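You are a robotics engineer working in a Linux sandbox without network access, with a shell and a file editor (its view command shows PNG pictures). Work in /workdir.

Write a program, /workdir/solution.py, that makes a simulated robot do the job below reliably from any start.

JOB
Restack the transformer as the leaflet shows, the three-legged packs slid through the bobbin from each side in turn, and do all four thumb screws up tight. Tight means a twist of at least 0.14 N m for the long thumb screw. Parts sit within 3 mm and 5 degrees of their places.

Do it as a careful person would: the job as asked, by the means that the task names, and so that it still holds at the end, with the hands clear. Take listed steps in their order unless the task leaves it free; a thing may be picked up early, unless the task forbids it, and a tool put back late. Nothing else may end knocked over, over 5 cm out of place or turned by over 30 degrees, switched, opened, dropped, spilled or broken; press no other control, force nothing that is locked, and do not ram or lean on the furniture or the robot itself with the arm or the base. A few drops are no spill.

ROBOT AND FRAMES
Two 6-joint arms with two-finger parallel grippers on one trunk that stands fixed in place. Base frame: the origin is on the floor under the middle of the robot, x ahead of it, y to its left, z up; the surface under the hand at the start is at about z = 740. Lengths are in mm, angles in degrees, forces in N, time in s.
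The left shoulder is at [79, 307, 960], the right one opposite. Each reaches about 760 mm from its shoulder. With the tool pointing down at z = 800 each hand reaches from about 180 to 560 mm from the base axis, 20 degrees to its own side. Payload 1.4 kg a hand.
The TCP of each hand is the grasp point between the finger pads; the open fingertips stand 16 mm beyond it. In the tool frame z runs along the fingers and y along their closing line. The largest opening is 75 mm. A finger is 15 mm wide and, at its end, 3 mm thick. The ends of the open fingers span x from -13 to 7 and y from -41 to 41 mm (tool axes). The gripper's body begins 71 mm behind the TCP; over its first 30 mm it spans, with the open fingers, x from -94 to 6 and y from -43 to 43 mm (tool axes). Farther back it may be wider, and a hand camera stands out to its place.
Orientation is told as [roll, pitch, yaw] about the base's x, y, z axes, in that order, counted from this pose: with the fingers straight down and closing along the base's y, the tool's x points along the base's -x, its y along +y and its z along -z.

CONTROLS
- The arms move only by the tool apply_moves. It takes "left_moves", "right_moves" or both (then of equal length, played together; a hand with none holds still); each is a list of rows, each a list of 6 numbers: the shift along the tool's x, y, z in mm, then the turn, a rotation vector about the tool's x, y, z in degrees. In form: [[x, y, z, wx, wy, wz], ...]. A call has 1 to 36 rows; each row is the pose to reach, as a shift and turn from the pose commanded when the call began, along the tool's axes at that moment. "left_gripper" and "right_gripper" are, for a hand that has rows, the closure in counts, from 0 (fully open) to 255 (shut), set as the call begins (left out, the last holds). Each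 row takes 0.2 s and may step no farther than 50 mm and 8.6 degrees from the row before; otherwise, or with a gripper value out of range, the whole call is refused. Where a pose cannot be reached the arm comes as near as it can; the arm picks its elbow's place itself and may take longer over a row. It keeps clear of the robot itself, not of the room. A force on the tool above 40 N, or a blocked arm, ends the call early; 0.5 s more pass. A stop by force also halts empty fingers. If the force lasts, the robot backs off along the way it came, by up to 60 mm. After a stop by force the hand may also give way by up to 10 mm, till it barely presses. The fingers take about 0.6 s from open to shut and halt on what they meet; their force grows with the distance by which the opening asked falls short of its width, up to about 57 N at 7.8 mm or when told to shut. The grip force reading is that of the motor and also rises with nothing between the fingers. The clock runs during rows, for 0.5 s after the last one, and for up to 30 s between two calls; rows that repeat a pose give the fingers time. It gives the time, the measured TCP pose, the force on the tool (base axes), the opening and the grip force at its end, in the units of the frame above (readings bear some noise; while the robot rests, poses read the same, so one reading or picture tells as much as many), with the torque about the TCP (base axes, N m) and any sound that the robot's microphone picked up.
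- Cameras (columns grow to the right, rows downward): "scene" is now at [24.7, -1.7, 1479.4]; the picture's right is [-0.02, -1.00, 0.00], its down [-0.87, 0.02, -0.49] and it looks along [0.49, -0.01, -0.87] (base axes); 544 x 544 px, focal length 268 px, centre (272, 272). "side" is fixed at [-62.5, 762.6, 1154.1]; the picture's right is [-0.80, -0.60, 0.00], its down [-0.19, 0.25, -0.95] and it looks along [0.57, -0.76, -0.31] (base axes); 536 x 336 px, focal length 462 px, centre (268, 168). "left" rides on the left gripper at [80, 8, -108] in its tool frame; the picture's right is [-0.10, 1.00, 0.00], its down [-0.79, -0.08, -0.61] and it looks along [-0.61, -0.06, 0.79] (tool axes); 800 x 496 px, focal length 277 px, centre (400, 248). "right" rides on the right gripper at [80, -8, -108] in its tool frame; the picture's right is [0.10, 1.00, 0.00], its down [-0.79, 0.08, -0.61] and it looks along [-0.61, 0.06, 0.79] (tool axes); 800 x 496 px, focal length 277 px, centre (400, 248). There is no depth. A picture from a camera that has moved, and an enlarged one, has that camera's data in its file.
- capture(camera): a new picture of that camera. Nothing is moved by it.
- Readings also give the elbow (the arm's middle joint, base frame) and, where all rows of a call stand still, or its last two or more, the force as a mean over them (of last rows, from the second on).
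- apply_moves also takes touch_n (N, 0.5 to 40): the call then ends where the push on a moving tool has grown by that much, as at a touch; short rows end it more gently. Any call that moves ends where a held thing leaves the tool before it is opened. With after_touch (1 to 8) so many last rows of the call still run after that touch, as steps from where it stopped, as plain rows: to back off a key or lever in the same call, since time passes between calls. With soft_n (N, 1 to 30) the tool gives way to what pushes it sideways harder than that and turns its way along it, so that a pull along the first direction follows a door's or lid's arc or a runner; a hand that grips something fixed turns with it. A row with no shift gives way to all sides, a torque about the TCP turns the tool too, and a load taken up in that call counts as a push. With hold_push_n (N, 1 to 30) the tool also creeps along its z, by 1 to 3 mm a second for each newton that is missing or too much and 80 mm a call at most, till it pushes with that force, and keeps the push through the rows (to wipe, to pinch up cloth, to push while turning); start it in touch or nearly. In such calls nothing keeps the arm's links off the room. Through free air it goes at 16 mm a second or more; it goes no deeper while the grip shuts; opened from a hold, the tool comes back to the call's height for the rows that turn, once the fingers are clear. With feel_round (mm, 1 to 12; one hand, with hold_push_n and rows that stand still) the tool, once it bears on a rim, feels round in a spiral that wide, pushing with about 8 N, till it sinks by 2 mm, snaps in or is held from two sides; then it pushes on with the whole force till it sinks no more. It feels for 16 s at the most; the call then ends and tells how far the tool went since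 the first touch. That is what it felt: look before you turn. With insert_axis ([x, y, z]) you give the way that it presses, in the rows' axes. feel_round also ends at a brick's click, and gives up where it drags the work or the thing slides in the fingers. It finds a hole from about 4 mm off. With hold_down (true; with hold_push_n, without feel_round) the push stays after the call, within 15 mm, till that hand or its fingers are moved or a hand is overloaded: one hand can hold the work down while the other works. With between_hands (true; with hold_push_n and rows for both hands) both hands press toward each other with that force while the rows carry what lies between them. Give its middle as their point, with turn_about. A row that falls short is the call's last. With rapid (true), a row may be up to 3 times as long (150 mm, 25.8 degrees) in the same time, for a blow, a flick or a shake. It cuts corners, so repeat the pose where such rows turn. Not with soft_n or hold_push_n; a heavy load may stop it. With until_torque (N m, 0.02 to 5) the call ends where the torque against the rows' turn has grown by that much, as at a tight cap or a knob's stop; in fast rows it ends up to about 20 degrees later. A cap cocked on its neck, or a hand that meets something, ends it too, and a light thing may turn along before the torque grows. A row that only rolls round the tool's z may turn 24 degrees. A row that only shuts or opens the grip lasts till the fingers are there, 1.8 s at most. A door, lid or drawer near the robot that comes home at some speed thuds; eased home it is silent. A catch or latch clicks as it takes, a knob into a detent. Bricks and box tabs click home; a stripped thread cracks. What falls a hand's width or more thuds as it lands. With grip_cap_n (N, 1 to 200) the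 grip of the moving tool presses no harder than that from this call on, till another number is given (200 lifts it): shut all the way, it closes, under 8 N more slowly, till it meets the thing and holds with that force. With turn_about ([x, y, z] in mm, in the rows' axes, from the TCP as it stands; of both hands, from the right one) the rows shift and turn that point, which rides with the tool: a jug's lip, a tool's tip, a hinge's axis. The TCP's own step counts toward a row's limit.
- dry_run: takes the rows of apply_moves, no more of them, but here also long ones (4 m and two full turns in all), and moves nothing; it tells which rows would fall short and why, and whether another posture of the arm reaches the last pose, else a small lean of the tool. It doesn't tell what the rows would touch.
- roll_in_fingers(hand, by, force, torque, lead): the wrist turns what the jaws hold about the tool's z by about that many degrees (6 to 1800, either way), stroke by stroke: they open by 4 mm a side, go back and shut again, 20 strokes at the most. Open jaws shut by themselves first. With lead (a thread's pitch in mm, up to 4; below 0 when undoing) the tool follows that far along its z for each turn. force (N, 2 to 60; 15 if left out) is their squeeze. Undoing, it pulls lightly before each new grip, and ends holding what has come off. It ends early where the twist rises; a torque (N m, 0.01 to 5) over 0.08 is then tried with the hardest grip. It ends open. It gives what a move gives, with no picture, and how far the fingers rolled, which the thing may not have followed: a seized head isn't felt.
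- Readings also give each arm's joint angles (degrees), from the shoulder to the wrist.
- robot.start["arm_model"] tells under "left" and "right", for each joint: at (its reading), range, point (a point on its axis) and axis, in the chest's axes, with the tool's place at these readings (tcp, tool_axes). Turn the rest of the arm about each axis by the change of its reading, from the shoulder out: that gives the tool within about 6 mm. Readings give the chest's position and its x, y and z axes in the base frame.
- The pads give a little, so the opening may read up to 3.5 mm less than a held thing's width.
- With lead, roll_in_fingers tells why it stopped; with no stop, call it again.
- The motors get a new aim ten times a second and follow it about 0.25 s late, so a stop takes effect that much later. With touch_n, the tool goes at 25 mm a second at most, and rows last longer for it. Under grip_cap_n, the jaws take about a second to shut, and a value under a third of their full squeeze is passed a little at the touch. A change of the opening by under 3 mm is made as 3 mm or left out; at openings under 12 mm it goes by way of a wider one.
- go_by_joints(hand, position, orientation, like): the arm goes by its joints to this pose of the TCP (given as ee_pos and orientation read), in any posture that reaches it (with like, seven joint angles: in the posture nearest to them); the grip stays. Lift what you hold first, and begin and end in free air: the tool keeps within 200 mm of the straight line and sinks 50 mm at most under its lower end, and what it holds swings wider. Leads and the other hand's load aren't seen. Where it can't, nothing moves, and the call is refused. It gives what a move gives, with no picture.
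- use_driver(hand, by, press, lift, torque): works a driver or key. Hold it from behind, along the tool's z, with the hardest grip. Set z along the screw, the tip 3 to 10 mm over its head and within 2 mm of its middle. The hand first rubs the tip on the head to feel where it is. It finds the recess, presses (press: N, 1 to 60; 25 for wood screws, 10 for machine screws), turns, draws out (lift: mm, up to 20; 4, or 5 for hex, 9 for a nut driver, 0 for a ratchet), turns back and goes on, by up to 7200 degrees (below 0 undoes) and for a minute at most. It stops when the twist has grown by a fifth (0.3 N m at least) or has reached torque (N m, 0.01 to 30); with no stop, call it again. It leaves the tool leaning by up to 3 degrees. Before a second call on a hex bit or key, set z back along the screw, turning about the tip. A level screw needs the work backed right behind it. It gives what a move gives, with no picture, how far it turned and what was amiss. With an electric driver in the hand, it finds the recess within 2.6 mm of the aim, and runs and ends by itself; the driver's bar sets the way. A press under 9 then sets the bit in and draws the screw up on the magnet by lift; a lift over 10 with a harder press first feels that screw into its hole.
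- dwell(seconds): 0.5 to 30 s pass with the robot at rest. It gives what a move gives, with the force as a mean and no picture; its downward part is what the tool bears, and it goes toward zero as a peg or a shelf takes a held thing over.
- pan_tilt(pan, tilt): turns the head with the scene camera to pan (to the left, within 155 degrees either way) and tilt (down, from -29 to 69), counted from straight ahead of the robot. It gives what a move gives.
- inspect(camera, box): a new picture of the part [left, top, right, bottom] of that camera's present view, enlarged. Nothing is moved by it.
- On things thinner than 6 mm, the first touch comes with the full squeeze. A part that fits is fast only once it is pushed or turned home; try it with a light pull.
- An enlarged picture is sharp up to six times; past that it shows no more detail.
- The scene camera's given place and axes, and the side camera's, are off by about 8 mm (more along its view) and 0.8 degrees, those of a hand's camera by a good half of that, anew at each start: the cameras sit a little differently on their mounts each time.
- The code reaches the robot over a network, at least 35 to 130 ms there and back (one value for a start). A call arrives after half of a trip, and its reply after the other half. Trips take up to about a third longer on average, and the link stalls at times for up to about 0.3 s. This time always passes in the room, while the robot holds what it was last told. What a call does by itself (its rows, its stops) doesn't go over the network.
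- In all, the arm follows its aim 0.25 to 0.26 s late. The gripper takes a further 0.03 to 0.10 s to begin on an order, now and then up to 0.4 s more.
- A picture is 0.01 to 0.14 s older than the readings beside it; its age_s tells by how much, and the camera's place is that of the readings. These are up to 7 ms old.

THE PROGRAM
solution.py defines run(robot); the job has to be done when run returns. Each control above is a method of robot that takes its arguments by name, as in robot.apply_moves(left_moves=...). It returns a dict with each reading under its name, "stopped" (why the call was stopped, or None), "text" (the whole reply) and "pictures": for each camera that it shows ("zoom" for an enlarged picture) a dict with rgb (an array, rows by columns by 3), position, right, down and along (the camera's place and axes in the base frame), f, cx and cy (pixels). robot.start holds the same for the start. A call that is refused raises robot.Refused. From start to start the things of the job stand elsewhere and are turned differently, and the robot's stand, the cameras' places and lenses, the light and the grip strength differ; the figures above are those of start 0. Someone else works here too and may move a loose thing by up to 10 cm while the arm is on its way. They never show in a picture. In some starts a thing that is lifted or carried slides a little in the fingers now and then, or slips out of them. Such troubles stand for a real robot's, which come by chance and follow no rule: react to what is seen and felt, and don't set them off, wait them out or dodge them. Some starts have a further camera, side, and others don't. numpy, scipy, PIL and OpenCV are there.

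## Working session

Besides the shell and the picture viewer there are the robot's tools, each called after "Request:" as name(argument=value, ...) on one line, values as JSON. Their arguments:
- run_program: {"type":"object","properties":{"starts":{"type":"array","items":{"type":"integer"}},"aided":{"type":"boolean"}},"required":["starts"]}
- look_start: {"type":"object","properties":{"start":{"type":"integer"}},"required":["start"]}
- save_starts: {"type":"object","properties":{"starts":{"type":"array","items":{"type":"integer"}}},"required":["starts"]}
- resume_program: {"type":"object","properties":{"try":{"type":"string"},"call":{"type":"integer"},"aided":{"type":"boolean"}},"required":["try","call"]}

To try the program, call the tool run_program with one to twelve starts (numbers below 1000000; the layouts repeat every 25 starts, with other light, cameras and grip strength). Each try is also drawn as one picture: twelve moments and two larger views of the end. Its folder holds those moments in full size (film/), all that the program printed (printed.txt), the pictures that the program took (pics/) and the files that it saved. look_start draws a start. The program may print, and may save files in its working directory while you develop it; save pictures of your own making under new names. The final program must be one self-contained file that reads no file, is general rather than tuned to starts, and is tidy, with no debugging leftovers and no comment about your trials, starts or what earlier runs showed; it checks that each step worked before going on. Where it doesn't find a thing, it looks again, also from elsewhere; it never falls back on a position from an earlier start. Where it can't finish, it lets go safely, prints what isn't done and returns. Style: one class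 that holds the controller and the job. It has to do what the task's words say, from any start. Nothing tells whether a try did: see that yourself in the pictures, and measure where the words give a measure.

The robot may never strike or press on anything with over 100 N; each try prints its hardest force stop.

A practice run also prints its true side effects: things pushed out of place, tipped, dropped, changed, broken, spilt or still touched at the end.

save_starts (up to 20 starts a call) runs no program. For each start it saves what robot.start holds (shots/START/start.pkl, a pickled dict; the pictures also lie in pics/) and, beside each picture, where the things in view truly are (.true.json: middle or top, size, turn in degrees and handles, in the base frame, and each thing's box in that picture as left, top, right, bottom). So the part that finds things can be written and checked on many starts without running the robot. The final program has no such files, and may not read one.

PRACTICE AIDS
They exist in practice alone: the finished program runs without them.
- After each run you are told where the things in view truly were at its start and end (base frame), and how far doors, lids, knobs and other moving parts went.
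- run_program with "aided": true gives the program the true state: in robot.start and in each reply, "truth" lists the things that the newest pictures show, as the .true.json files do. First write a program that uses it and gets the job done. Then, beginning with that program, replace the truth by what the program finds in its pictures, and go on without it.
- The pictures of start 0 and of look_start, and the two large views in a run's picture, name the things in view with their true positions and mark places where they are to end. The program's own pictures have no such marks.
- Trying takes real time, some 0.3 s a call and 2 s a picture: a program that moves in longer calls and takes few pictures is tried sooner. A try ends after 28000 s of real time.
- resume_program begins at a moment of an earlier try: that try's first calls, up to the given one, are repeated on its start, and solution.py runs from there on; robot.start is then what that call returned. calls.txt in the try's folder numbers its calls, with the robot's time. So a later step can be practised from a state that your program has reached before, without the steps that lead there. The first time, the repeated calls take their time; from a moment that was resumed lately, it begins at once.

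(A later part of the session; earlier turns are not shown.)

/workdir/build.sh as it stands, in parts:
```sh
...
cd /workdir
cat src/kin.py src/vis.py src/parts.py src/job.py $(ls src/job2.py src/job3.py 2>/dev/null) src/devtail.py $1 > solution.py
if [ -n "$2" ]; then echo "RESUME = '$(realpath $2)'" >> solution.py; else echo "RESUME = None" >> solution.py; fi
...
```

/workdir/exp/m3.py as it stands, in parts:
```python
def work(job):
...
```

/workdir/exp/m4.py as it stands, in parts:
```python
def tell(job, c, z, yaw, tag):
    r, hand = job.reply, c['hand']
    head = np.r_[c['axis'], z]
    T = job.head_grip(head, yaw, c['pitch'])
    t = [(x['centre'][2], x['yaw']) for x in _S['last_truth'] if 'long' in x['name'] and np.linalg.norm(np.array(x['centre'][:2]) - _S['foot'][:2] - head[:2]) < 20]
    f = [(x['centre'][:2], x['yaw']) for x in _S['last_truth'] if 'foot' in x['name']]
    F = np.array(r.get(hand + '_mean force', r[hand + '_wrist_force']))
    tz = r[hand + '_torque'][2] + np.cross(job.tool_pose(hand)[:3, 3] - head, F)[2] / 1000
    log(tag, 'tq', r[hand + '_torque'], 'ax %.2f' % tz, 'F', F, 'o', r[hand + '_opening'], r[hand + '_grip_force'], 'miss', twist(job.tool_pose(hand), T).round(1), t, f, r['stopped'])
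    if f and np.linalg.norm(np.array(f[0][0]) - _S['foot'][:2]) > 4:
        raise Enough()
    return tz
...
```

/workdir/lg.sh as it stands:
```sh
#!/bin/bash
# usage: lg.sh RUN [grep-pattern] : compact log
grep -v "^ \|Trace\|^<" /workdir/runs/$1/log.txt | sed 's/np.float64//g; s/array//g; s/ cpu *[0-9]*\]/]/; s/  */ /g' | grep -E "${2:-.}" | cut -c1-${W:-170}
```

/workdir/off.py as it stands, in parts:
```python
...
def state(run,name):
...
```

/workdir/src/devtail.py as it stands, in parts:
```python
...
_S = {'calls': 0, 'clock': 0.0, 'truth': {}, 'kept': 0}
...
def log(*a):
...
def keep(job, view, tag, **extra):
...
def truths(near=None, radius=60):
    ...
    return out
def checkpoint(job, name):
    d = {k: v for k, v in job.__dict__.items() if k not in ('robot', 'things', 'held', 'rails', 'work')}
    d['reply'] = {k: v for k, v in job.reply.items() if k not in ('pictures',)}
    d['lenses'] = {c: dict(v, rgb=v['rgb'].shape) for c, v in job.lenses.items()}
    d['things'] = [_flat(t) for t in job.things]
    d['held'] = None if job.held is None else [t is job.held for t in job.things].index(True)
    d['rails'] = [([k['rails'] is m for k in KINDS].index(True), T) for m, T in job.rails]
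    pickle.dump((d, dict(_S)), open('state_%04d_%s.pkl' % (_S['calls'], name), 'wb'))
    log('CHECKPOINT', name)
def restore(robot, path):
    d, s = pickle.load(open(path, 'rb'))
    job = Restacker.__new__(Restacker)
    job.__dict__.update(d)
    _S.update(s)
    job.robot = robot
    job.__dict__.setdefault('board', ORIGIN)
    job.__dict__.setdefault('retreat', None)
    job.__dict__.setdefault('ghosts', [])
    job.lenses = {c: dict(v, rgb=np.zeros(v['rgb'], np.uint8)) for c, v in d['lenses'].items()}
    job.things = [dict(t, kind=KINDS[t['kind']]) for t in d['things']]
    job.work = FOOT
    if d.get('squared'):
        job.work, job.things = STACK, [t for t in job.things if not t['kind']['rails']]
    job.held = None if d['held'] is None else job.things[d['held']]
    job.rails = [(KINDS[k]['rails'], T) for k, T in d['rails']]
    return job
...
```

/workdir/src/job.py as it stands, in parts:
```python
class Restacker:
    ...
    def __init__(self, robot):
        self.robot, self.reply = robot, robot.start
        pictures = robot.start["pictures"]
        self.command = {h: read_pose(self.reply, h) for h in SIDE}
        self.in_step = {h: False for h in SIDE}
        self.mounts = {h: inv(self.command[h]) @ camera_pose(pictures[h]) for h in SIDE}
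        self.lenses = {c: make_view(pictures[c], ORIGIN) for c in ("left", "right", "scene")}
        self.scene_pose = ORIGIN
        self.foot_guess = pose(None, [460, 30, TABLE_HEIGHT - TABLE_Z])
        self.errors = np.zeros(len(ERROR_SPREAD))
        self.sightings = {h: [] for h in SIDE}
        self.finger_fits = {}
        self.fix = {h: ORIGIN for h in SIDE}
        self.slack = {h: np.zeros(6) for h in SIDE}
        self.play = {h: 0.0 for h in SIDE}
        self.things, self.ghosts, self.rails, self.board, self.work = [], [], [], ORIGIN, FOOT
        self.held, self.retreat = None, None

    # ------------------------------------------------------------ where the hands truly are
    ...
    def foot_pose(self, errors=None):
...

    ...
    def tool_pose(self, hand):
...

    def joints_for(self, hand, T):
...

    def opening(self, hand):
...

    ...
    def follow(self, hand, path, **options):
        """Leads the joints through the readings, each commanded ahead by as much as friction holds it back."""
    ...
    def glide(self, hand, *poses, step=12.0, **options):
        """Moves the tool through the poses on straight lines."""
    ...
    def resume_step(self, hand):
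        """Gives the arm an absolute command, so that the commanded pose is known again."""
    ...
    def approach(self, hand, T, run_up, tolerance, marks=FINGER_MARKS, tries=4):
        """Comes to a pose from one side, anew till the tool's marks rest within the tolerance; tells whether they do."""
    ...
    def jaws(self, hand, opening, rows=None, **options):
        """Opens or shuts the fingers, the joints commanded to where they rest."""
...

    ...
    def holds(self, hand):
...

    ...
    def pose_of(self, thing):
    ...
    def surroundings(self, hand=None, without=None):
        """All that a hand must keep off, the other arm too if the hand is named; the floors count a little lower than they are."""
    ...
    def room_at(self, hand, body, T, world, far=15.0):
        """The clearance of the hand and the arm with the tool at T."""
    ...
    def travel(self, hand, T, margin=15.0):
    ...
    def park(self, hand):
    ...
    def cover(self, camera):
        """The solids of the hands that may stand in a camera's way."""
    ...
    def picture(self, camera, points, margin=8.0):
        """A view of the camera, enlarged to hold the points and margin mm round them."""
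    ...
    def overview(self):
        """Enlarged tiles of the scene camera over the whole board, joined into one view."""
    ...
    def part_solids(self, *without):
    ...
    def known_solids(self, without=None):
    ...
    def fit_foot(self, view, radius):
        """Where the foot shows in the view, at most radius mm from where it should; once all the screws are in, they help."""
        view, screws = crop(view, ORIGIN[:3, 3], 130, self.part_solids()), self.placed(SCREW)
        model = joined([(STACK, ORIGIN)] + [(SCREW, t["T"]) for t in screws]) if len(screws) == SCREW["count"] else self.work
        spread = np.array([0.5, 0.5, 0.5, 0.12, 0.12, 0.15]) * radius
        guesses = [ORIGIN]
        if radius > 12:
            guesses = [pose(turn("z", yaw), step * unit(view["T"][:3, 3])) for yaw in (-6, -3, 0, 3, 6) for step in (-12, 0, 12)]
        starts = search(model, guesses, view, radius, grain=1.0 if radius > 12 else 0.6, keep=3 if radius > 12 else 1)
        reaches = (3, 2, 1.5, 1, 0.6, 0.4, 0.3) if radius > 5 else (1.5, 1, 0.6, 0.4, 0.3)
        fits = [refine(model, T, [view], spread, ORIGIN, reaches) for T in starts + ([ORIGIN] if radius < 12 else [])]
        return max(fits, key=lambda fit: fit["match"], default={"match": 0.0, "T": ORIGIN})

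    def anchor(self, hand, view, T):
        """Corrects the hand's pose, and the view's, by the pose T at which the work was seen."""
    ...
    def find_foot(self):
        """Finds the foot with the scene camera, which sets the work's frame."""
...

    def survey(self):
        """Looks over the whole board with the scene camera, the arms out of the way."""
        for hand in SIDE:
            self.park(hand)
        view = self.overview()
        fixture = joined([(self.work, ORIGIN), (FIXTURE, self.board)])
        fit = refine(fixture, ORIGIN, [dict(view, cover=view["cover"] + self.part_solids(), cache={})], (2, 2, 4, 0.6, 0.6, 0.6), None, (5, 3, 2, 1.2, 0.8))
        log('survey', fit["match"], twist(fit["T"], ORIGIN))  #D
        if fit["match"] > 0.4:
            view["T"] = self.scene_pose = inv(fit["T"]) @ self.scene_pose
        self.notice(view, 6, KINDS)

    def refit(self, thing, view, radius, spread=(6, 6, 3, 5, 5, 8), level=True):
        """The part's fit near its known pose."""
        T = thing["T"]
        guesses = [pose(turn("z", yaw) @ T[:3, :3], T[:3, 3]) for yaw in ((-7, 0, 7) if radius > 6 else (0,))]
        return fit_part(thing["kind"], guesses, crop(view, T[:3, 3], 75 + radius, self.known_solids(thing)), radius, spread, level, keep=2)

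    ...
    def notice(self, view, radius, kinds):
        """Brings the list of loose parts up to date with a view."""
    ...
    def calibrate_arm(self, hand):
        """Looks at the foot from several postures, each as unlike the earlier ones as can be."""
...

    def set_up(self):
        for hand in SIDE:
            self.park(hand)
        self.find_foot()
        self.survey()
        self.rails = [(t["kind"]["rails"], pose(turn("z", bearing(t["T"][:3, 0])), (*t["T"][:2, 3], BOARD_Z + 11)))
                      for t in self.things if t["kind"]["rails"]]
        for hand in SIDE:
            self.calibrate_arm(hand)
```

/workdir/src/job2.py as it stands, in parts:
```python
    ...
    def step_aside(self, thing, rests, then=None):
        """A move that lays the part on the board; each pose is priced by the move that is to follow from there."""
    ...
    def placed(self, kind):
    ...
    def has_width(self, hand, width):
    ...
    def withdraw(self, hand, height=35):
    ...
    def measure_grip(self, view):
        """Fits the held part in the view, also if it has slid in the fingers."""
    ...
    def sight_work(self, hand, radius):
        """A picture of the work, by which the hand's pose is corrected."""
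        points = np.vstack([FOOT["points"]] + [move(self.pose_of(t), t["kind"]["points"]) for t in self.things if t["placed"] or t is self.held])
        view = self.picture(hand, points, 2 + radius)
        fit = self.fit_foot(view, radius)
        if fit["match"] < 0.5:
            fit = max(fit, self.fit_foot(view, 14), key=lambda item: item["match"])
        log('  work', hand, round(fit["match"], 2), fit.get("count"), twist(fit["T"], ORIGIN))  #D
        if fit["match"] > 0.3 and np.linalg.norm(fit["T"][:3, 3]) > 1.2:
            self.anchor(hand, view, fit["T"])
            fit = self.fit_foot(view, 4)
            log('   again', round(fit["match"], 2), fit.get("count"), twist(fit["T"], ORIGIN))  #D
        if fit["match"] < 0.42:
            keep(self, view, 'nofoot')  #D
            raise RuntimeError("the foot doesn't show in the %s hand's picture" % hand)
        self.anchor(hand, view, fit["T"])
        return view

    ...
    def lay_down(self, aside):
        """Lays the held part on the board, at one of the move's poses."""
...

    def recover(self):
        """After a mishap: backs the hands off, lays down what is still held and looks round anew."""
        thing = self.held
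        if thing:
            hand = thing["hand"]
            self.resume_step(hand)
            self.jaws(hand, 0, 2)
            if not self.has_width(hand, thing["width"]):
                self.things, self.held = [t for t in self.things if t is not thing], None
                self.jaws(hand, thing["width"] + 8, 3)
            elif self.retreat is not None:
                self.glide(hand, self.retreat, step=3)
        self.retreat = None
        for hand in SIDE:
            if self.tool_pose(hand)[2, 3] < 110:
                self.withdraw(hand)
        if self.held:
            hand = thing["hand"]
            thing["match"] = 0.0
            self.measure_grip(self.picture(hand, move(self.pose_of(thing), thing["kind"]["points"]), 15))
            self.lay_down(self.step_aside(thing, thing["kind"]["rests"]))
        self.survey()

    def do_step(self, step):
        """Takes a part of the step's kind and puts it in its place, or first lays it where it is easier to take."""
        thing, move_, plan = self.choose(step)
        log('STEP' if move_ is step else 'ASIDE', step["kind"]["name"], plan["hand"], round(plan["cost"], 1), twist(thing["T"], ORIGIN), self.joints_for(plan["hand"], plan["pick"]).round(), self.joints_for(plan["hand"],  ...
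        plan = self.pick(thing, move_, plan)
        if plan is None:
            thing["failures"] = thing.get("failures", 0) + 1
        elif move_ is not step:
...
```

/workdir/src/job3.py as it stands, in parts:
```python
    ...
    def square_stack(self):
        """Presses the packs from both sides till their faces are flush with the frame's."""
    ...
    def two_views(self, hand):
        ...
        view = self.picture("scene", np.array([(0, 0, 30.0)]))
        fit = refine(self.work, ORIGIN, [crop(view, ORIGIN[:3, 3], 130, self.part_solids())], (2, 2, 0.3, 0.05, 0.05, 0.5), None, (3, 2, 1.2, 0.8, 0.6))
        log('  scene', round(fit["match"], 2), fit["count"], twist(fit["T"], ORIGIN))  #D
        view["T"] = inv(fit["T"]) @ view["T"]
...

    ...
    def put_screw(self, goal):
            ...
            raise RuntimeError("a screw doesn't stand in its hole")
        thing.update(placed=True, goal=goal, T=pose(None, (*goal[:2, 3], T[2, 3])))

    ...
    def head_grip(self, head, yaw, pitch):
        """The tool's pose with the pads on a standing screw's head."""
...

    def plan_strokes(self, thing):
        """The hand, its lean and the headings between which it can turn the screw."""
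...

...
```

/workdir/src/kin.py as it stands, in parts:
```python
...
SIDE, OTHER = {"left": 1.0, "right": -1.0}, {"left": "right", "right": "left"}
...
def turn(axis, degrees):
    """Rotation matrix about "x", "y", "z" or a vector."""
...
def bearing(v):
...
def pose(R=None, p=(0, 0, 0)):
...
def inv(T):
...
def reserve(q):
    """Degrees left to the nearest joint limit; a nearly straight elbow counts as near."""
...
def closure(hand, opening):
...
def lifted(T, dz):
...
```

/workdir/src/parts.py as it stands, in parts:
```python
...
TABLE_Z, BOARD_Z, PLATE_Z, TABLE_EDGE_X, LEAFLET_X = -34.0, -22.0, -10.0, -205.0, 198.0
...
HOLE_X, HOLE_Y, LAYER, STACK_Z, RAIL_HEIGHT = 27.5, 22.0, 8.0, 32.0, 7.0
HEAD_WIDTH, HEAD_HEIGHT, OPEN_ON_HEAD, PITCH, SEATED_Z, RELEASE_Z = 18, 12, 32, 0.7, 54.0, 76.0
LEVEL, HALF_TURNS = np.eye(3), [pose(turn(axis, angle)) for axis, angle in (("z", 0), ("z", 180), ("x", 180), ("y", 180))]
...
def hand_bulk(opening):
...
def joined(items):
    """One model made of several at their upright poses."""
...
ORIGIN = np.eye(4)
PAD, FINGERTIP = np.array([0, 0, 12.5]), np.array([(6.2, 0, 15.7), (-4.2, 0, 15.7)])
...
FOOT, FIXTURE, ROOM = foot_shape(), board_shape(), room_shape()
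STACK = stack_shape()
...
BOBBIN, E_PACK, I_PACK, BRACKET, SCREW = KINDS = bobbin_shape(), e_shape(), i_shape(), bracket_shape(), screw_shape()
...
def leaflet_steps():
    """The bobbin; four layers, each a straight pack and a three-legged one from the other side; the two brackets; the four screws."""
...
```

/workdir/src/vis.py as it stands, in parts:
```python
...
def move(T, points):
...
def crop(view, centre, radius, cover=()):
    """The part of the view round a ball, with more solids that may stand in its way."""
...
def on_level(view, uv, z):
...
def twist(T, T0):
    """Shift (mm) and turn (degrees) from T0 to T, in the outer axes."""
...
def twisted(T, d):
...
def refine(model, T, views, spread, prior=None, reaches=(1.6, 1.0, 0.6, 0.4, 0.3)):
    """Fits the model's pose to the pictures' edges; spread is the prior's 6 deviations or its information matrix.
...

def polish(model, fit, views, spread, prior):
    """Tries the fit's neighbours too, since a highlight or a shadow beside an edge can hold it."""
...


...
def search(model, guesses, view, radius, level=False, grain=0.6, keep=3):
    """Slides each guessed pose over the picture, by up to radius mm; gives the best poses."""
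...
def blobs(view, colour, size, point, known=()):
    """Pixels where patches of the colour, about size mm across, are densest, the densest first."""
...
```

```bash
cd /workdir && cat > sub.py <<'EOF'
def sub(path, a, b):
    s = open('/workdir/src/' + path).read()
    assert s.count(a) == 1, (path, s.count(a), a)
    open('/workdir/src/' + path, 'w').write(s.replace(a, b))
def between_marks(path, a, b, new):
    s = open('/workdir/src/' + path).read()
    i = s.index(a)
    j = s.index(b, i) if b else len(s)
    open('/workdir/src/' + path, 'w').write(s[:i] + new + s[j:])
EOF
cp -r src tmp/src_v3
python3 - <<'EOF'
from sub import *
sub('parts.py', "HEAD_WIDTH, HEAD_HEIGHT, OPEN_ON_HEAD, PITCH, SEATED_Z, RELEASE_Z = 18, 12, 32, 0.7, 54.0, 76.0",
    "HEAD_WIDTH, HEAD_HEIGHT, OPEN_ON_HEAD, THREAD = 18, 12, 32, 0.7\nSEATED_Z, DROPPED_Z, RELEASE_Z = 54.5, 58.8, 76.0\nAIMED_TWIST = 0.2  # N m beyond the joints' friction; 0.14 is asked for")
sub('vis.py', '''def polish(model''', '''def trusted(fit):
    """Whether a fit of the work is more than chance; the more samples it has, the smaller a share of them need match."""
    return fit["match"] > 0.25 + 0.17 * min(1.0, np.sqrt(200 / max(fit["count"], 1)))


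def polish(model''')
sub('job.py', '''default={"match": 0.0, "T": ORIGIN})

    def anchor''', '''default={"match": 0.0, "count": 0, "T": ORIGIN})

    def fit_foot_on_board(self, view, guesses, radius):
        """Where the foot stands near the guesses, in a view of the scene camera."""
        view = crop(view, guesses[0][:3, 3], 130 + radius, self.part_solids())
        fits = [refine(self.work, T, [view], (3, 3, 0.3, 0.05, 0.05, 1.5), None, (3, 2, 1.2, 0.8, 0.6))
                for T in guesses[:1] + search(self.work, guesses, view, radius, True, 0.8, 2)]
        return max(fits, key=evidence)

    def follow_foot(self, view):
        """Takes the work's frame along if the foot has been shifted on the board."""
        fit = self.fit_foot_on_board(view, [pose(turn("z", yaw)) for yaw in (0, 4, -4)], 10)
        for uv in () if trusted(fit) else blobs(view, "blue", 110, ORIGIN[:3, 3])[:2]:
            place = on_level(view, uv, PLATE_Z) * [1, 1, 0]
            fit = max(fit, self.fit_foot_on_board(view, [pose(turn("z", yaw), place) for yaw in range(-40, 41, 4)], 35), key=evidence)
        log('  foot', round(fit["match"], 2), fit["count"], twist(fit["T"], ORIGIN))  #D
        x, y, _, _, _, yaw = twist(fit["T"], ORIGIN)
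        if trusted(fit) and np.linalg.norm([x, y, 1.5 * yaw]) > 1.8:
            shift = pose(turn("z", yaw), (x, y, 0))
            self.foot_guess = twisted(self.foot_pose() @ shift, -self.errors[:6])
            self.scene_pose, self.board, self.fix = inv(shift) @ self.scene_pose, inv(shift) @ self.board, {h: ORIGIN for h in SIDE}
            self.rails = [(model, inv(shift) @ T) for model, T in self.rails]
            for thing in self.things:
                thing["T"] = thing["T"] if thing["placed"] else inv(shift) @ thing["T"]
            view["T"], view["cover"] = self.scene_pose, self.cover("scene")

    def anchor''')
between_marks('job.py', "    def survey(self):", "    def refit(", '''    def survey(self):
        """Looks over the whole board with the scene camera, the arms out of the way."""
        for hand in SIDE:
            self.park(hand)
        view = self.overview()
        self.follow_foot(view)
        self.notice(view, 6, KINDS)

''')
between_marks('job.py', "    def set_up(self):", None, '''    def set_up(self):
        """Finds the foot, the board and the parts, and learns the errors of the arms and their cameras."""
        for hand in SIDE:
            self.park(hand)
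        if not self.rails:
            self.find_foot()
            view = self.overview()
            fit = refine(joined([(FOOT, ORIGIN), (FIXTURE, ORIGIN)]), ORIGIN, [view], (2, 2, 4, 0.6, 0.6, 0.6), None, (5, 3, 2, 1.2, 0.8))
            log('survey', fit["match"], twist(fit["T"], ORIGIN))  #D
            if fit["match"] > 0.4:
                view["T"] = self.scene_pose = inv(fit["T"]) @ self.scene_pose
            self.notice(view, 6, KINDS)
            self.rails = [(t["kind"]["rails"], pose(turn("z", bearing(t["T"][:3, 0])), (*t["T"][:2, 3], BOARD_Z + 11)))
                          for t in self.things if t["kind"]["rails"]]
        for hand in SIDE:
            self.calibrate_arm(hand)
        self.ready = True
''')
sub('job.py', "        self.held, self.retreat = None, None\n", "        self.held, self.retreat, self.ready = None, None, False\n")
sub('job2.py', '''        if fit["match"] < 0.42:
            keep(self, view, 'nofoot')''', '''        if not trusted(fit):
            keep(self, view, 'nofoot')''')
sub('job2.py', '''        if fit["match"] < 0.5:
            fit = max(fit, self.fit_foot(view, 14)''', '''        if not trusted(dict(fit, match=fit["match"] - 0.08)):
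            fit = max(fit, self.fit_foot(view, 14)''')
sub('job3.py', '''        fit = refine(self.work, ORIGIN, [crop(view, ORIGIN[:3, 3], 130, self.part_solids())], (2, 2, 0.3, 0.05, 0.05, 0.5), None, (3, 2, 1.2, 0.8, 0.6))
''', '''        fit = self.fit_foot_on_board(view, [ORIGIN], 8)
''')
sub('job3.py', "thing.update(placed=True, goal=goal, T=pose(None, (*goal[:2, 3], T[2, 3])))", "thing.update(placed=True, goal=goal, T=pose(None, (*goal[:2, 3], T[2, 3])), tightened=0)")
between_marks('job3.py', "    def plan_strokes(self", None, '''    def plan_strokes(self, thing, above):
        """The hand, its lean and the headings between which it can turn the screw, and go the same way above it."""
        world, best = self.surroundings(without=thing), None
        head, yaws = np.r_[thing["goal"][:2, 3], SEATED_Z], np.arange(170, -171, -5.0)
        for hand in SIDE:
            for pitch in (-15, -24, -33, -42):
                poses = np.array([self.head_grip(head, yaw, pitch) for yaw in yaws])
                able = np.minimum(reserve(self.joints_for(hand, poses)), reserve(self.joints_for(hand, lifted(poses, above - SEATED_Z)))) > 7
                run = []
                for yaw, T, ok in zip(yaws, poses, able):
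                    run = run + [yaw] if ok and self.room_at(hand, hand_bulk(OPEN_ON_HEAD), T, world, 4) > 2 else []
                    merit = min(len(run), 40) * 5 + 1.5 * pitch
                    if len(run) > 6 and (best is None or merit > best[0]):
                        best = merit, hand, pitch, run
        if best is None:
            raise RuntimeError("no hand can turn a screw")
        return best[1], best[2], best[3][0], best[3][-1]

    def set_course(self, thing):
        """Goes through a stroke above the screw, noting at a few headings where the hand truly is; ends with the fingers round the head."""
        above = max(t["T"][2, 3] for t in self.placed(SCREW)) + 15
        hand, pitch, start, end = self.plan_strokes(thing, above + 6)
        yaws = np.linspace(end, start, 2 + int((start - end) / 70))
        course = {"hand": hand, "pitch": pitch, "axis": thing["goal"][:2, 3], "start": start, "end": end, "yaws": yaws, "fixes": []}
        log('COURSE', hand, pitch, start, end, course["axis"])  #D
        self.park(OTHER[hand])
        self.travel(hand, self.head_grip(np.r_[course["axis"], above + 6], end, pitch), 12)
        self.jaws(hand, OPEN_ON_HEAD, grip_cap_n=200)
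        self.sight_work(hand, 8)
        for earlier, yaw in zip(np.r_[end, yaws], yaws):
            self.circle(course, above, earlier, yaw)
            self.sight_head(hand, thing)
            course["fixes"].append(twist(self.fix[hand], ORIGIN))
        self.approach(hand, self.head_grip(np.r_[course["axis"], thing["T"][2, 3]], start, pitch), (0, 0, 8), 1.5, tries=3)
        return course

    def course_joints(self, course, height, yaw):
        """The joints for a grip on the head at that height and heading; the hand's correction becomes the one seen there."""
        if course["fixes"]:
            yaws = course["yaws"][:len(course["fixes"])]
            self.fix[course["hand"]] = twisted(ORIGIN, np.array([np.interp(yaw, yaws, column) for column in np.transpose(course["fixes"])]))
        return self.joints_for(course["hand"], self.head_grip(np.r_[course["axis"], height], yaw, course["pitch"]))

    def circle(self, course, height, start, end, sink=0.0, **options):
        """Turns the hand about the screw's axis, easing in and out; the wrist, which follows more slowly than the arm, is led ahead."""
        hand, n = course["hand"], int(abs(end - start) / 11) + 2
        done = np.cumsum(np.r_[0, 0.5, np.ones(n - 2), 0.5]) / (n - 1)
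        arm, wrist = (np.array([self.course_joints(course, height - sink * share, start + share * (end - start))
                                for share in np.interp(np.arange(1, n + 2) - lag, np.arange(n + 1), done)]) for lag in (0.45, 0.0))
        if not self.follow(hand, np.c_[arm[:, :3], wrist[:, 3:]], rapid=True, **options):
            raise RuntimeError("the %s arm was stopped: %s" % (hand, self.reply["stopped"]))
        tell(self, course, height - sink, end, 'circle')  #D
        if np.linalg.norm(move(self.tool_pose(hand), PAD)[:2] - course["axis"]) > 8:
            raise RuntimeError("the %s hand doesn't keep to a screw's axis" % hand)

    def sight_head(self, hand, thing):
        """Measures, with the hand's camera, how high a screw stands in its hole."""
        view = self.sight_work(hand, 5)
        axis = thing["goal"][:2, 3]
        views = [crop(view, np.r_[axis, 55], 45, self.known_solids(thing))]
        fits = [refine(SCREW, pose(None, (*axis, z)), views, (0.6, 0.6, 4, 0.7, 0.7, 0.1), None, (1.6, 1.0, 0.6, 0.4, 0.3))
                for z in np.arange(SEATED_Z, max(thing["T"][2, 3], DROPPED_Z) + 4, 1.5)]
        fit = max(fits, key=evidence)
        log('  head', round(fit["match"], 2), fit["count"], fit["T"][:3, 3], truths(np.r_[axis, 30], 14))  #D
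        keep(self, view, 'head')  #D
        if fit["match"] < 0.35:
            raise RuntimeError("a screw's head doesn't show in its place")
        thing["T"] = pose(None, (*axis, fit["T"][2, 3]))
        return fit["T"][2, 3]

    def run_down(self, course, thing):
        """Turns the screw with a light grip till its collar is on the bracket; one that doesn't sink is gripped harder and pushed."""
        hand, start, end = course["hand"], course["start"], course["end"]
        height, gain, stalls = thing["T"][2, 3], THREAD * (start - end) / 360, 0
        while height > SEATED_Z + (1.0 if stalls else 0.3):
            if stalls > 4:
                raise RuntimeError("a screw doesn't go down")
            push = min(6.0, height - SEATED_Z) if stalls or height > DROPPED_Z + 1.5 else 0.0
            strokes = 2 if push else min(int((height - SEATED_Z) / gain) + 1, int(1.2 / gain) + 1)
            for level in height - gain * np.arange(strokes):
                self.circle(course, level, start, end, gain + push, **closure(hand, HEAD_WIDTH - (6 if push else 2.5)))
                if push:
                    self.jaws(hand, OPEN_ON_HEAD, 2)
                self.circle(course, level - gain, end, start, **closure(hand, OPEN_ON_HEAD))
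            fix, before, height = self.fix[hand], height, self.sight_head(hand, thing)
            stalls = stalls + 1 if before - height < 0.35 * strokes * gain else 0
            if np.linalg.norm((twist(self.fix[hand], fix))[:2]) > 4:
                raise RuntimeError("the foot has shifted")

    def twist_felt(self, course):
        """The torque on the hand about the screw's axis, the joints' friction included."""
        hand = course["hand"]
        lever = self.tool_pose(hand)[:2, 3] - course["axis"]
        force = self.reply[hand + "_wrist_force"]
        return self.reply[hand + "_torque"][2] + (lever[0] * force[1] - lever[1] * force[0]) / 1000

    def tighten(self, course, thing):
        """Turns the screw on in short steps, with the hardest grip, till the aimed twist has been felt twice."""
        hand, start, height = course["hand"], course["start"], thing["T"][2, 3]
        steps = [(yaw, yaw - 11) for yaw in np.arange(start, course["end"] + 10, -11)]
        idle = []
        for yaw, onward in steps[:5]:
            self.circle(course, height, yaw, onward)
            idle.append(self.twist_felt(course))
        felt = 0
        for _ in range(int(540 / (11 * len(steps))) + 1):
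            self.circle(course, height, onward, start)
            self.jaws(hand, 0, 4)
            if not self.has_width(hand, HEAD_WIDTH):
                raise RuntimeError("the fingers miss a screw's head")
            for yaw, onward in steps:
                self.circle(course, height, yaw, onward)
                felt += self.twist_felt(course) - np.mean(idle) > AIMED_TWIST
                if felt == 2:
                    break
            log('  TWIST', np.round(idle, 2), round(self.twist_felt(course), 2), felt)  #D
            self.jaws(hand, OPEN_ON_HEAD, 3)
            if felt == 2:
                return
        raise RuntimeError("a screw doesn't get tight")

    def do_up(self, thing):
        """Runs a screw down and tightens it; a screw that stands too high is only brought down to the others."""
        course = self.set_course(thing)
        self.run_down(course, thing)
        self.tighten(course, thing)
        if self.sight_head(course["hand"], thing) > SEATED_Z + 1.2:
            raise RuntimeError("a screw is stiff before its collar is down")
        self.withdraw(course["hand"], 22)
        thing["tightened"] += 1

    # ------------------------------------------------------------ the job
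    def next_step(self):
        """The leaflet's first step that isn't done; the packs of a squared stack are no longer listed one by one."""
        for step in leaflet_steps():
            if not (self.work is STACK and step["kind"]["rails"]):
                if not any(np.allclose(t["goal"][:3, 3], step["poses"][0, :3, 3]) for t in self.placed(step["kind"])):
                    return step
        return None

    def progress(self):
        packs = E_PACK["count"] + I_PACK["count"] + 1 if self.work is STACK else 0
        return self.ready + packs + sum(t["placed"] + t.get("tightened", 0) for t in self.things)

    def advance(self):
        """Does the next piece of the work; tells whether there was one. Each screw is tightened once more when all are tight."""
        step = self.next_step()
        if not self.ready:
            self.set_up()
        elif step is None:
            screw = min(self.placed(SCREW), key=lambda t: (t["tightened"], t.get("tries", 0), -t["T"][2, 3]))
            if screw["tightened"] == 2:
                return False
            screw["tries"] = screw.get("tries", 0) + 1
            self.do_up(screw)
        elif step["kind"] is BRACKET and self.work is not STACK:
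            self.square_stack()
        else:
            self.do_step(step)
        return True

    def left_to_do(self):
        step = self.next_step()
        if step is None:
            return "%d thumb screws are not known to be tight" % sum(not t["tightened"] for t in self.placed(SCREW))
        return "the next %s and all that follows it are not in place" % step["kind"]["name"]

    def stand_clear(self):
        """Lets go of what is still held, as low as it can, and takes both hands out of the way."""
        for act in (self.back_off, self.put_away, lambda: self.park("left"), lambda: self.park("right")):
            try:
                act()
            except self.mishaps as mishap:
                print("While standing clear:", mishap)

    def do_job(self):
        """Works through the leaflet; after a mishap it looks round and takes up the first thing that isn't done."""
        trouble, best, idle = None, 0, 0
        while idle < 12:
            try:
                if trouble:
                    self.recover()
                trouble = None
                if not self.advance():
                    break
            except self.mishaps as mishap:
                log('TROUBLE', mishap, truths(), '' if isinstance(mishap, RuntimeError) else traceback.format_exc())  #D
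                trouble = str(mishap)
            if self.progress() > best:  #D
                checkpoint(self, 'p%d' % self.progress())  #D
            best, idle = max(best, self.progress()), 0 if self.progress() > best else idle + 1
        else:
            print("Not done: %s (%s)." % (self.left_to_do(), trouble or "no grip on it worked"))
        self.stand_clear()
''')
between_marks('job2.py', "    def recover(self):", "    def do_step(", '''    def back_off(self):
        """Finds out whether the part is still held, and takes the hands back from the work."""
        thing = self.held
        if thing:
            hand = thing["hand"]
            self.resume_step(hand)
            self.jaws(hand, 0, 2)
            if not self.has_width(hand, thing["width"]):
                self.things, self.held = [t for t in self.things if t is not thing], None
                self.jaws(hand, thing["width"] + 8, 3)
            elif self.retreat is not None:
                self.glide(hand, self.retreat, step=3)
        self.retreat = None
        for hand in SIDE:
            if self.tool_pose(hand)[2, 3] < 110:
                if not self.holds(hand) and self.reply[hand + "_grip_force"] > 3:
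                    self.resume_step(hand)
                    self.jaws(hand, self.opening(hand) + 14, 3)
                self.withdraw(hand, 25)

    def put_away(self):
        """Lays what is held on the board."""
        thing = self.held
        if thing:
            thing["match"] = 0.0
            self.measure_grip(self.picture(thing["hand"], move(self.pose_of(thing), thing["kind"]["points"]), 15))
            self.lay_down(self.step_aside(thing, thing["kind"]["rests"]))

    def recover(self):
        self.back_off()
        self.put_away()
        if self.rails:
            self.survey()

''')
sub('job.py', "        self.robot, self.reply = robot, robot.start\n", "        self.robot, self.reply, self.mishaps = robot, robot.start, (RuntimeError, ValueError, robot.Refused)\n")
sub('job3.py', '''"""Runs a screw down and tightens it; a screw that stands too high is only brought down to the others."""''', '''"""Runs a screw down and tightens it."""''')
sub('devtail.py', "if k not in ('robot', 'things', 'held', 'rails', 'work')}", "if k not in ('robot', 'things', 'held', 'rails', 'work', 'mishaps')}\n    d['squared'] = job.work is STACK")
sub('devtail.py', "    job.__dict__.setdefault('ghosts', [])\n", "    job.__dict__.setdefault('ghosts', [])\n    job.__dict__.setdefault('ready', True)\n    job.mishaps = (RuntimeError, ValueError) + ((robot.Refused,) if robot else ())\n")
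sub('devtail.py', "def checkpoint(job, name):", '''def tell(job, c, z, yaw, tag):
    r, hand = job.reply, c['hand']
    head = np.r_[c['axis'], z]
    T = job.head_grip(head, yaw, c['pitch'])
    truth = _S.get('last_truth') or []
    t = [(x['centre'][2], x['yaw']) for x in truth if 'long' in x['name'] and np.linalg.norm(np.array(x['centre'][:2]) - _S['foot'][:2] - head[:2]) < 20]
    f = [(x['centre'][:2], x['yaw']) for x in truth if 'foot' in x['name']]
    log('   ' + tag, round(yaw), 'ax %.2f' % job.twist_felt(c), 'o', r[hand + '_opening'], r[hand + '_grip_force'], 'miss', twist(job.tool_pose(hand), T).round(1), t, f)
def checkpoint(job, name):''')
EOF
cat > exp/m6.py <<'EOF'
def main(job):
    for t in job.placed(SCREW):
        t.setdefault('tightened', 0)
    job.withdraw('left')
    job.survey()
    job.do_up(job.placed(SCREW)[1])
    job.do_up(job.placed(SCREW)[0])
    job.stand_clear()
BUDGET, TROUBLES = 1500, 2
EOF
./build.sh exp/m6.py runs/028_start0/state_0937_seated.pkl; python3 - <<'EOF'
exec(open('/workdir/off.py').read())
job=state('028_start0','seated')
for t in job.placed(SCREW): print(t['T'][:3,3], job.plan_strokes(t, 80))
EOF
```

```text
[-27.5  22.   58.6] ('left', -15, np.float64(55.0), np.float64(-115.0))
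[ 27.5  -22.    54.47] ('left', -42, np.float64(25.0), np.float64(-90.0))
[27.5 22.  57.9] ('left', -33, np.float64(35.0), np.float64(-90.0))
[-27.5  -22.    59.32] ('left', -24, np.float64(35.0), np.float64(-105.0))
```

Request:
resume_program(try="028_start0", call=937, aided=true)

```text
start 0: the program ran to its end; ended at 1534 s after 102 calls; force stops 0; side effects: none; picture: runs/030_start0/film.png
truly, at the start (base frame, mm): wound bobbin middle [403.0, 68.0, 779.0], turned -15.0 degrees; straight core pack middle [415.0, 285.0, 763.0], turned -90.0 degrees; three-legged core pack middle [415.0, -135.0, 763.0], turned -90.0 degrees; straight core pack middle [415.0, -225.0, 763.0], turned -90.0 degrees; three-legged core pack middle [415.0, 195.0, 763.0], turned 90.0 degrees; straight core pack middle [520.0, 285.0, 763.0], turned -90.0 degrees; three-legged core pack middle [520.0, -135.0, 763.0], turned -90.0 degrees; straight core pack middle [520.0, -225.0, 763.0], turned -90.0 degrees; three-legged core pack middle [520.0, 195.0, 763.0], turned 90.0 degrees; clamp bracket middle [506.0, -349.0, 759.0], turned -158.0 degrees; clamp bracket middle [526.0, 440.0, 754.0], turned 172.0 degrees; long thumb screw middle [669.0, -81.0, 753.0], turned 0.0 degrees; long thumb screw middle [645.0, -159.0, 758.0], turned -40.0 degrees; long thumb screw middle [659.0, -13.0, 754.0], turned -26.0 degrees; long thumb screw middle [588.0, -223.0, 758.0], turned -163.0 degrees; transformer parts board middle [500.0, 30.0, 766.0], turned -90.0 degrees
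truly, at the end (base frame, mm): wound bobbin middle [510.0, 30.0, 791.0], turned 90.0 degrees; straight core pack middle [510.0, 52.0, 778.0], turned -90.0 degrees; three-legged core pack middle [510.0, 24.0, 778.0], turned -90.0 degrees; straight core pack middle [510.0, 8.0, 786.0], turned -90.0 degrees; three-legged core pack middle [510.0, 36.0, 786.0], turned 90.0 degrees; straight core pack middle [510.0, 52.0, 794.0], turned -90.0 degrees; three-legged core pack middle [510.0, 24.0, 794.0], turned -90.0 degrees; straight core pack middle [510.0, 7.0, 802.0], turned -90.0 degrees; three-legged core pack middle [510.0, 36.0, 802.0], turned 90.0 degrees; clamp bracket middle [510.0, 6.0, 813.0], turned -90.0 degrees; clamp bracket middle [510.0, 55.0, 813.0], turned 90.0 degrees; long thumb screw middle [483.0, 52.0, 801.0], turned -14.0 degrees; long thumb screw middle [483.0, 8.0, 806.0], turned -80.0 degrees; long thumb screw middle [538.0, 8.0, 801.0], turned 55.0 degrees; long thumb screw middle [538.0, 52.0, 806.0], turned 148.0 degrees; khaki work shorts middle [478.0, -694.0, 775.0], its own corners (two of the hem, then the upper outer ends) [[465.0, -742.0, 741.0], [586.0, -734.0, 741.0], [595.0, -626.0, 744.0], [447.0, -602.0, 743.0]], the middle of its top edge [551.0, -673.0, 741.0], 17% lying open
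```

```bash
cd /workdir && W=150 ./lg.sh 030_start0 | grep -v again | head -120
```

```text
[ 12 c 947 t1339] foot 0.57 274 [ 0.69 -0.55 0.03 -0. 0. -0.11]
[ 12 c 947 t1339] COURSE left -42 30.0 -90.0 [ 27.5 -22. ]
[ 21 c 950 t1345] work left 0.47 373 [ 1.63 0.42 -0.11 0.48 -0.33 0.03]
[ 23 c 951 t1346] circle -90 ax -0.03 o 32.0 0.1 miss [ 1.5 1.9 2.2 0.1 -0.1 0.2] [(801.0, 108.0)] [([510.0, 30.0], -90.0)]
[ 25 c 952 t1346] work left 0.49 423 [-0.15 0.48 -0.81 0.11 0.02 0.11]
[ 25 c 952 t1346] head 0.62 54 [ 27.52 -22.02 54.12] ['long 28 -22 27 y108 t0']
[ 29 c 953 t1349] circle -30 ax -0.02 o 32.0 0.1 miss [-1.7 1.8 -1.9 0.5 0.2 0.1] [(801.0, 108.0)] [([510.0, 30.0], -90.0)]
[ 30 c 954 t1349] work left 0.45 487 [-0.35 -1.23 3.48 -0.67 0.32 0.2 ]
[ 30 c 954 t1349] head 0.54 76 [ 27.57 -22.02 54.32] ['long 28 -22 27 y108 t0']
[ 34 c 955 t1351] circle 30 ax -0.09 o 32.0 0.1 miss [-1.2 0.7 -1.2 -0. 0.1 -0.1] [(801.0, 108.0)] [([510.0, 30.0], -90.0)]
[ 35 c 956 t1351] work left 0.49 437 [-1.67 -1.69 -1.93 -0.57 0.69 -0.36]
[ 36 c 956 t1351] head 0.61 75 [ 27.58 -21.99 54.44] ['long 28 -22 27 y108 t0']
[ 41 c 959 t1357] circle 19 ax 0.03 o 32.0 0.1 miss [-0.5 0.7 -0.8 0.1 0.3 -0.1] [(801.0, 108.0)] [([510.0, 30.0], -90.0)]
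[ 43 c 960 t1358] circle 8 ax 0.06 o 32.0 0.0 miss [-0.1 -0.1 -1.1 0.2 0.2 0.1] [(801.0, 108.0)] [([510.0, 30.0], -90.0)]
[ 45 c 961 t1360] circle -3 ax 0.05 o 32.0 0.1 miss [ 0.1 0.7 -2. 0.2 0.2 0.1] [(801.0, 108.0)] [([510.0, 30.0], -90.0)]
[ 47 c 962 t1361] circle -14 ax 0.04 o 32.0 0.1 miss [ 0.3 0.1 -2. 0.1 0.3 0.1] [(801.0, 108.0)] [([510.0, 30.0], -90.0)]
[ 48 c 963 t1362] circle -25 ax 0.02 o 32.0 0.1 miss [ 0.2 -0.3 -0.8 0. 0.3 0. ] [(801.0, 108.0)] [([510.0, 30.0], -90.0)]
[ 51 c 964 t1365] circle 30 ax -0.08 o 32.0 0.0 miss [ 1.6 -2. 1.6 -0.3 -0.4 -0.4] [(801.0, 108.0)] [([510.0, 30.0], -90.0)]
[ 66 c 966 t1367] circle 19 ax 0.16 o 16.0 57.0 miss [ 0.3 0.2 0.9 -0. -0.2 0.4] [(801.0, 97.0)] [([510.0, 30.0], -90.0)]
[ 74 c 967 t1369] circle 8 ax 0.17 o 16.0 56.7 miss [ 0.6 -0.3 0.7 -0.2 -0. 0.6] [(801.0, 86.0)] [([510.0, 30.0], -90.0)]
[ 82 c 968 t1370] circle -3 ax 0.20 o 16.0 57.2 miss [ 0.7 0.1 0.5 -0.2 0.1 1.2] [(801.0, 76.0)] [([510.0, 30.0], -90.0)]
[ 91 c 969 t1371] circle -14 ax 0.30 o 16.4 56.8 miss [ 0.3 -0.7 0.2 -0.3 0.3 0.8] [(801.0, 65.0)] [([510.0, 30.0], -90.0)]
[ 100 c 970 t1373] circle -25 ax 0.32 o 16.4 56.8 miss [ 0.2 -0.7 -0.2 -0.3 0.7 1. ] [(801.0, 55.0)] [([510.0, 30.0], -90.0)]
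[ 100 c 970 t1373] TWIST [0.03 0.06 0.05 0.04 0.02] 0.32 2
[ 106 c 972 t1374] work left 0.47 399 [-0.58 -0.45 -1.06 0. 0.17 0.14]
[ 106 c 972 t1374] head 0.55 74 [ 27.47 -22.17 54.66] ['long 28 -22 27 y54 t0']
[ 109 c 973 t1376] COURSE left -15 55.0 -120.0 [-27.5 22. ]
[ 117 c 976 t1381] work left 0.58 493 [ 0.23 0.31 0.59 0.27 -0.24 -0.19]
[ 118 c 977 t1383] circle -120 ax 0.02 o 32.4 0.1 miss [ 0.3 0.6 -1. 0.3 0. -0.1] [(806.0, 59.0)] [([510.0, 30.0], -90.0)]
[ 120 c 978 t1383] work left 0.58 483 [ 0.09 -0.24 -0.39 0.09 0.01 -0.18]
[ 120 c 978 t1383] head 0.61 71 [-27.6 22. 58.69] ['long -27 22 32 y59 t0']
[ 123 c 979 t1385] circle -62 ax -0.04 o 32.4 0.0 miss [-0.5 1. -1.8 0.3 0. -0.3] [(806.0, 59.0)] [([510.0, 30.0], -90.0)]
[ 125 c 980 t1385] work left 0.52 481 [ 0.05 -0.3 0.72 -0.41 0.15 0.08]
[ 125 c 980 t1385] head 0.48 74 [-27.54 21.94 58.57] ['long -27 22 32 y59 t0']
[ 129 c 981 t1388] circle -3 ax -0.01 o 32.4 0.0 miss [ 0. 0.4 -0.8 0.2 0.1 -0.3] [(806.0, 59.0)] [([510.0, 30.0], -90.0)]
[ 130 c 982 t1388] work left 0.58 407 [-0.15 1.07 -1.1 0.11 0.24 0.24]
[ 130 c 982 t1388] head 0.4 72 [-27.45 22. 58.39] ['long -27 22 32 y59 t0']
[ 134 c 983 t1390] circle 55 ax -0.02 o 32.4 0.0 miss [ 0.4 1.2 0.1 0.5 -0.1 -0.1] [(806.0, 59.0)] [([510.0, 30.0], -90.0)]
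[ 135 c 984 t1390] work left 0.52 576 [-0.71 -0.65 -0.31 -0.27 0.27 -0.14]
[ 135 c 984 t1390] head 0.56 73 [-27.44 22.13 58.33] ['long -27 22 32 y59 t0']
[ 159 c 987 t1398] circle -120 ax 0.04 o 16.8 9.7 miss [-1.2 -1.2 -0.4 -0.5 0.3 0.4] [(805.0, -114.0)] [([510.0, 30.0], -90.0)]
[ 164 c 988 t1402] circle 55 ax -0.04 o 32.0 0.0 miss [-0.4 -0.2 0.5 -0. -0.1 -0.2] [(805.0, -114.0)] [([510.0, 30.0], -90.0)]
[ 181 c 989 t1406] circle -120 ax 0.05 o 16.8 6.5 miss [-0.8 -0. 0.1 -0.1 0.2 0.3] [(805.0, 75.0)] [([510.0, 30.0], -90.0)]
[ 187 c 990 t1411] circle 55 ax -0.03 o 32.0 0.1 miss [-1. 0.3 0.3 0.1 0.1 -0.1] [(805.0, 74.0)] [([510.0, 30.0], -90.0)]
[ 203 c 991 t1415] circle -120 ax 0.04 o 17.2 5.8 miss [-0.6 0.2 -0.2 0. 0.1 0.2] [(805.0, -101.0)] [([510.0, 30.0], -90.0)]
[ 208 c 992 t1419] circle 55 ax -0.03 o 32.0 0.0 miss [ 0.8 -0.8 0.7 -0.1 -0.1 -0.1] [(805.0, -101.0)] [([510.0, 30.0], -90.0)]
[ 227 c 993 t1423] circle -120 ax 0.05 o 16.8 11.9 miss [-0.6 -0.1 -0.4 -0.1 0.1 0.6] [(804.0, 84.0)] [([510.0, 30.0], -90.0)]
[ 235 c 994 t1427] circle 55 ax -0.02 o 32.0 0.0 miss [-0.9 0.2 -0.9 0.1 0.2 -0.1] [(804.0, 86.0)] [([510.0, 30.0], -90.0)]
[ 236 c 995 t1427] work left 0.51 573 [-0.32 -0.45 0.46 -0.03 -0.03 -0.05]
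[ 236 c 995 t1427] head 0.57 75 [-27.49 22.08 57.04] ['long -27 22 30 y86 t0']
[ 262 c 996 t1432] circle -120 ax 0.07 o 17.2 7.2 miss [-0.4 0.4 -1.9 0.1 0.1 0.3] [(804.0, -88.0)] [([510.0, 30.0], -90.0)]
[ 270 c 997 t1436] circle 55 ax -0.05 o 32.4 0.1 miss [-1.1 -0.4 -0.3 -0.2 0.1 -0.3] [(804.0, -88.0)] [([510.0, 30.0], -90.0)]
[ 295 c 998 t1441] circle -120 ax 0.03 o 16.8 9.3 miss [-0.8 -0. -0.7 0. 0.4 0.3] [(804.0, 100.0)] [([510.0, 30.0], -90.0)]
[ 302 c 999 t1445] circle 55 ax -0.01 o 32.0 0.0 miss [-0.1 -0.3 0.2 -0.1 -0.2 -0.4] [(804.0, 100.0)] [([510.0, 30.0], -90.0)]
[ 328 c1000 t1449] circle -120 ax 0.05 o 17.2 7.9 miss [-1.3 -0.8 -2. -0.3 0.4 0.4] [(803.0, -74.0)] [([510.0, 30.0], -90.0)]
[ 336 c1001 t1453] circle 55 ax -0.05 o 32.0 0.1 miss [-0.4 0.2 0.2 -0. -0.2 -0.2] [(803.0, -74.0)] [([510.0, 30.0], -90.0)]
[ 357 c1002 t1457] circle -120 ax 0.05 o 16.8 9.6 miss [-1.1 -0.9 -0.5 -0.3 0.3 0.1] [(803.0, 111.0)] [([510.0, 30.0], -90.0)]
[ 363 c1003 t1462] circle 55 ax -0.04 o 32.0 0.0 miss [-1. 0.2 1. -0. -0.1 -0.1] [(803.0, 111.0)] [([510.0, 30.0], -90.0)]
[ 364 c1004 t1462] work left 0.51 573 [-0.39 -0.01 0.07 0.02 0.02 -0.06]
[ 364 c1004 t1462] head 0.58 73 [-27.5 22.13 55.69] ['long -27 22 29 y111 t0']
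[ 383 c1005 t1466] circle -120 ax 0.06 o 17.2 7.4 miss [-0.9 -0.3 -0.3 -0.2 0. 0.2] [(803.0, -64.0)] [([510.0, 30.0], -90.0)]
[ 388 c1006 t1470] circle 55 ax -0.00 o 32.0 0.1 miss [-0.7 0.4 -0.2 0. -0.1 -0.3] [(803.0, -64.0)] [([510.0, 30.0], -90.0)]
[ 408 c1007 t1474] circle -120 ax 0.09 o 17.2 10.6 miss [-0.6 -0.2 -0.7 -0.1 0.2 0.5] [(802.0, 123.0)] [([510.0, 30.0], -90.0)]
[ 414 c1008 t1479] circle 55 ax -0.04 o 32.0 0.0 miss [-0.5 -0.1 -0.3 0. 0. -0.2] [(802.0, 123.0)] [([510.0, 30.0], -90.0)]
[ 436 c1009 t1483] circle -120 ax 0.06 o 16.8 6.7 miss [-0.5 0.1 -0.7 -0. 0.1 0.7] [(802.0, -46.0)] [([510.0, 30.0], -90.0)]
[ 443 c1010 t1487] circle 55 ax -0.02 o 32.0 0.0 miss [-0. -0.7 0.6 -0.1 0.1 -0.1] [(802.0, -46.0)] [([510.0, 30.0], -90.0)]
[ 465 c1011 t1491] circle -120 ax 0.05 o 17.2 6.9 miss [-0.4 0.4 -1.3 0.1 0. 0.4] [(802.0, 139.0)] [([510.0, 30.0], -90.0)]
[ 473 c1012 t1495] circle 55 ax -0.02 o 32.0 0.1 miss [-0.9 -0.2 -0.2 -0.1 0.1 -0.1] [(802.0, 138.0)] [([510.0, 30.0], -90.0)]
[ 474 c1013 t1495] work left 0.51 568 [-0.54 -0.1 0.29 -0.17 0.17 0.02]
[ 474 c1013 t1495] head 0.58 73 [-27.49 22.07 54.1 ] ['long -27 22 28 y138 t0']
[ 476 c1014 t1497] circle 44 ax 0.01 o 32.0 0.1 miss [ 1.4 -2.1 1. -0.5 -0.3 0.1] [(802.0, 138.0)] [([510.0, 30.0], -90.0)]
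[ 478 c1015 t1499] circle 33 ax 0.01 o 32.0 0.0 miss [-0.1 -0.5 0.5 -0.4 0. 0.2] [(802.0, 138.0)] [([510.0, 30.0], -90.0)]
[ 480 c1016 t1500] circle 22 ax 0.04 o 32.0 0.1 miss [-1.7 -1.1 -1.1 -0.4 0.1 0.1] [(802.0, 138.0)] [([510.0, 30.0], -90.0)]
[ 482 c1017 t1501] circle 11 ax 0.04 o 32.0 0.0 miss [-2. 0.3 -1.2 -0.3 0.3 -0.1] [(802.0, 138.0)] [([510.0, 30.0], -90.0)]
[ 485 c1018 t1503] circle 0 ax 0.04 o 32.0 0.1 miss [-1.4 0.1 -1.3 -0.2 0. -0.1] [(802.0, 138.0)] [([510.0, 30.0], -90.0)]
[ 487 c1019 t1505] circle 55 ax -0.00 o 32.0 0.2 miss [-0.8 -0.5 0.2 -0.2 0.1 -0.4] [(802.0, 138.0)] [([510.0, 30.0], -90.0)]
[ 501 c1021 t1508] circle 44 ax 0.05 o 16.4 56.9 miss [-0.6 -0.9 0.9 -0.4 0.1 0.1] [(802.0, 127.0)] [([510.0, 30.0], -90.0)]
[ 510 c1022 t1509] circle 33 ax 0.05 o 16.4 56.6 miss [-0.8 -0.7 0.6 -0.6 0.1 0.2] [(802.0, 116.0)] [([510.0, 30.0], -90.0)]
[ 518 c1023 t1510] circle 22 ax 0.06 o 16.4 57.0 miss [-1.1 -1.3 0.7 -0.5 -0.1 -0.1] [(801.0, 105.0)] [([510.0, 30.0], -90.0)]
[ 526 c1024 t1512] circle 11 ax 0.06 o 16.4 57.2 miss [-0.9 -0.7 0.4 -0.5 0.1 0.2] [(801.0, 94.0)] [([510.0, 30.0], -90.0)]
[ 533 c1025 t1513] circle 0 ax 0.08 o 16.4 57.2 miss [-1.1 -0.8 0.4 -0.4 0. 0.3] [(801.0, 83.0)] [([510.0, 30.0], -90.0)]
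[ 540 c1026 t1514] circle -11 ax 0.13 o 16.4 56.7 miss [-0.8 -0.6 0.5 -0.5 -0. 0.6] [(801.0, 72.0)] [([510.0, 30.0], -90.0)]
[ 546 c1027 t1516] circle -22 ax 0.12 o 16.4 56.8 miss [-0.7 -0.1 0.3 -0.4 0.1 0.4] [(801.0, 61.0)] [([510.0, 30.0], -90.0)]
[ 552 c1028 t1517] circle -33 ax 0.14 o 16.4 56.9 miss [-0.6 0.4 -0. -0.5 0.1 0.9] [(801.0, 50.0)] [([510.0, 30.0], -90.0)]
[ 560 c1029 t1519] circle -44 ax 0.16 o 16.4 56.9 miss [-1.1 0. -0.7 -0.3 0.2 0.9] [(801.0, 39.0)] [([510.0, 30.0], -90.0)]
[ 567 c1030 t1520] circle -55 ax 0.16 o 16.4 56.6 miss [-1. -0.1 -0.9 -0.3 0.1 1. ] [(801.0, 28.0)] [([510.0, 30.0], -90.0)]
[ 574 c1031 t1521] circle -66 ax 0.19 o 16.4 57.3 miss [-1. -0.2 -0.8 -0.1 0.2 1.3] [(801.0, 18.0)] [([510.0, 30.0], -90.0)]
[ 581 c1032 t1523] circle -77 ax 0.20 o 16.4 56.7 miss [-0.7 0. -0.7 -0.1 0.3 1.3] [(801.0, 7.0)] [([510.0, 30.0], -90.0)]
[ 589 c1033 t1524] circle -88 ax 0.27 o 16.4 56.8 miss [-0.9 0.4 -0.5 0. 0.2 1.7] [(801.0, -3.0)] [([510.0, 30.0], -90.0)]
[ 596 c1034 t1525] circle -99 ax 0.34 o 16.4 57.5 miss [-1.1 0.2 -0.4 -0. 0.1 1.8] [(801.0, -14.0)] [([510.0, 30.0], -90.0)]
[ 596 c1034 t1525] TWIST [0.01 0.01 0.04 0.04 0.04] 0.34 2
[ 601 c1036 t1527] work left 0.54 492 [-0.14 -0.08 0.51 0.09 0.12 0.16]
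[ 601 c1036 t1527] head 0.51 75 [-27.54 22.03 53.68] ['long -27 22 27 y-14 t0']
```

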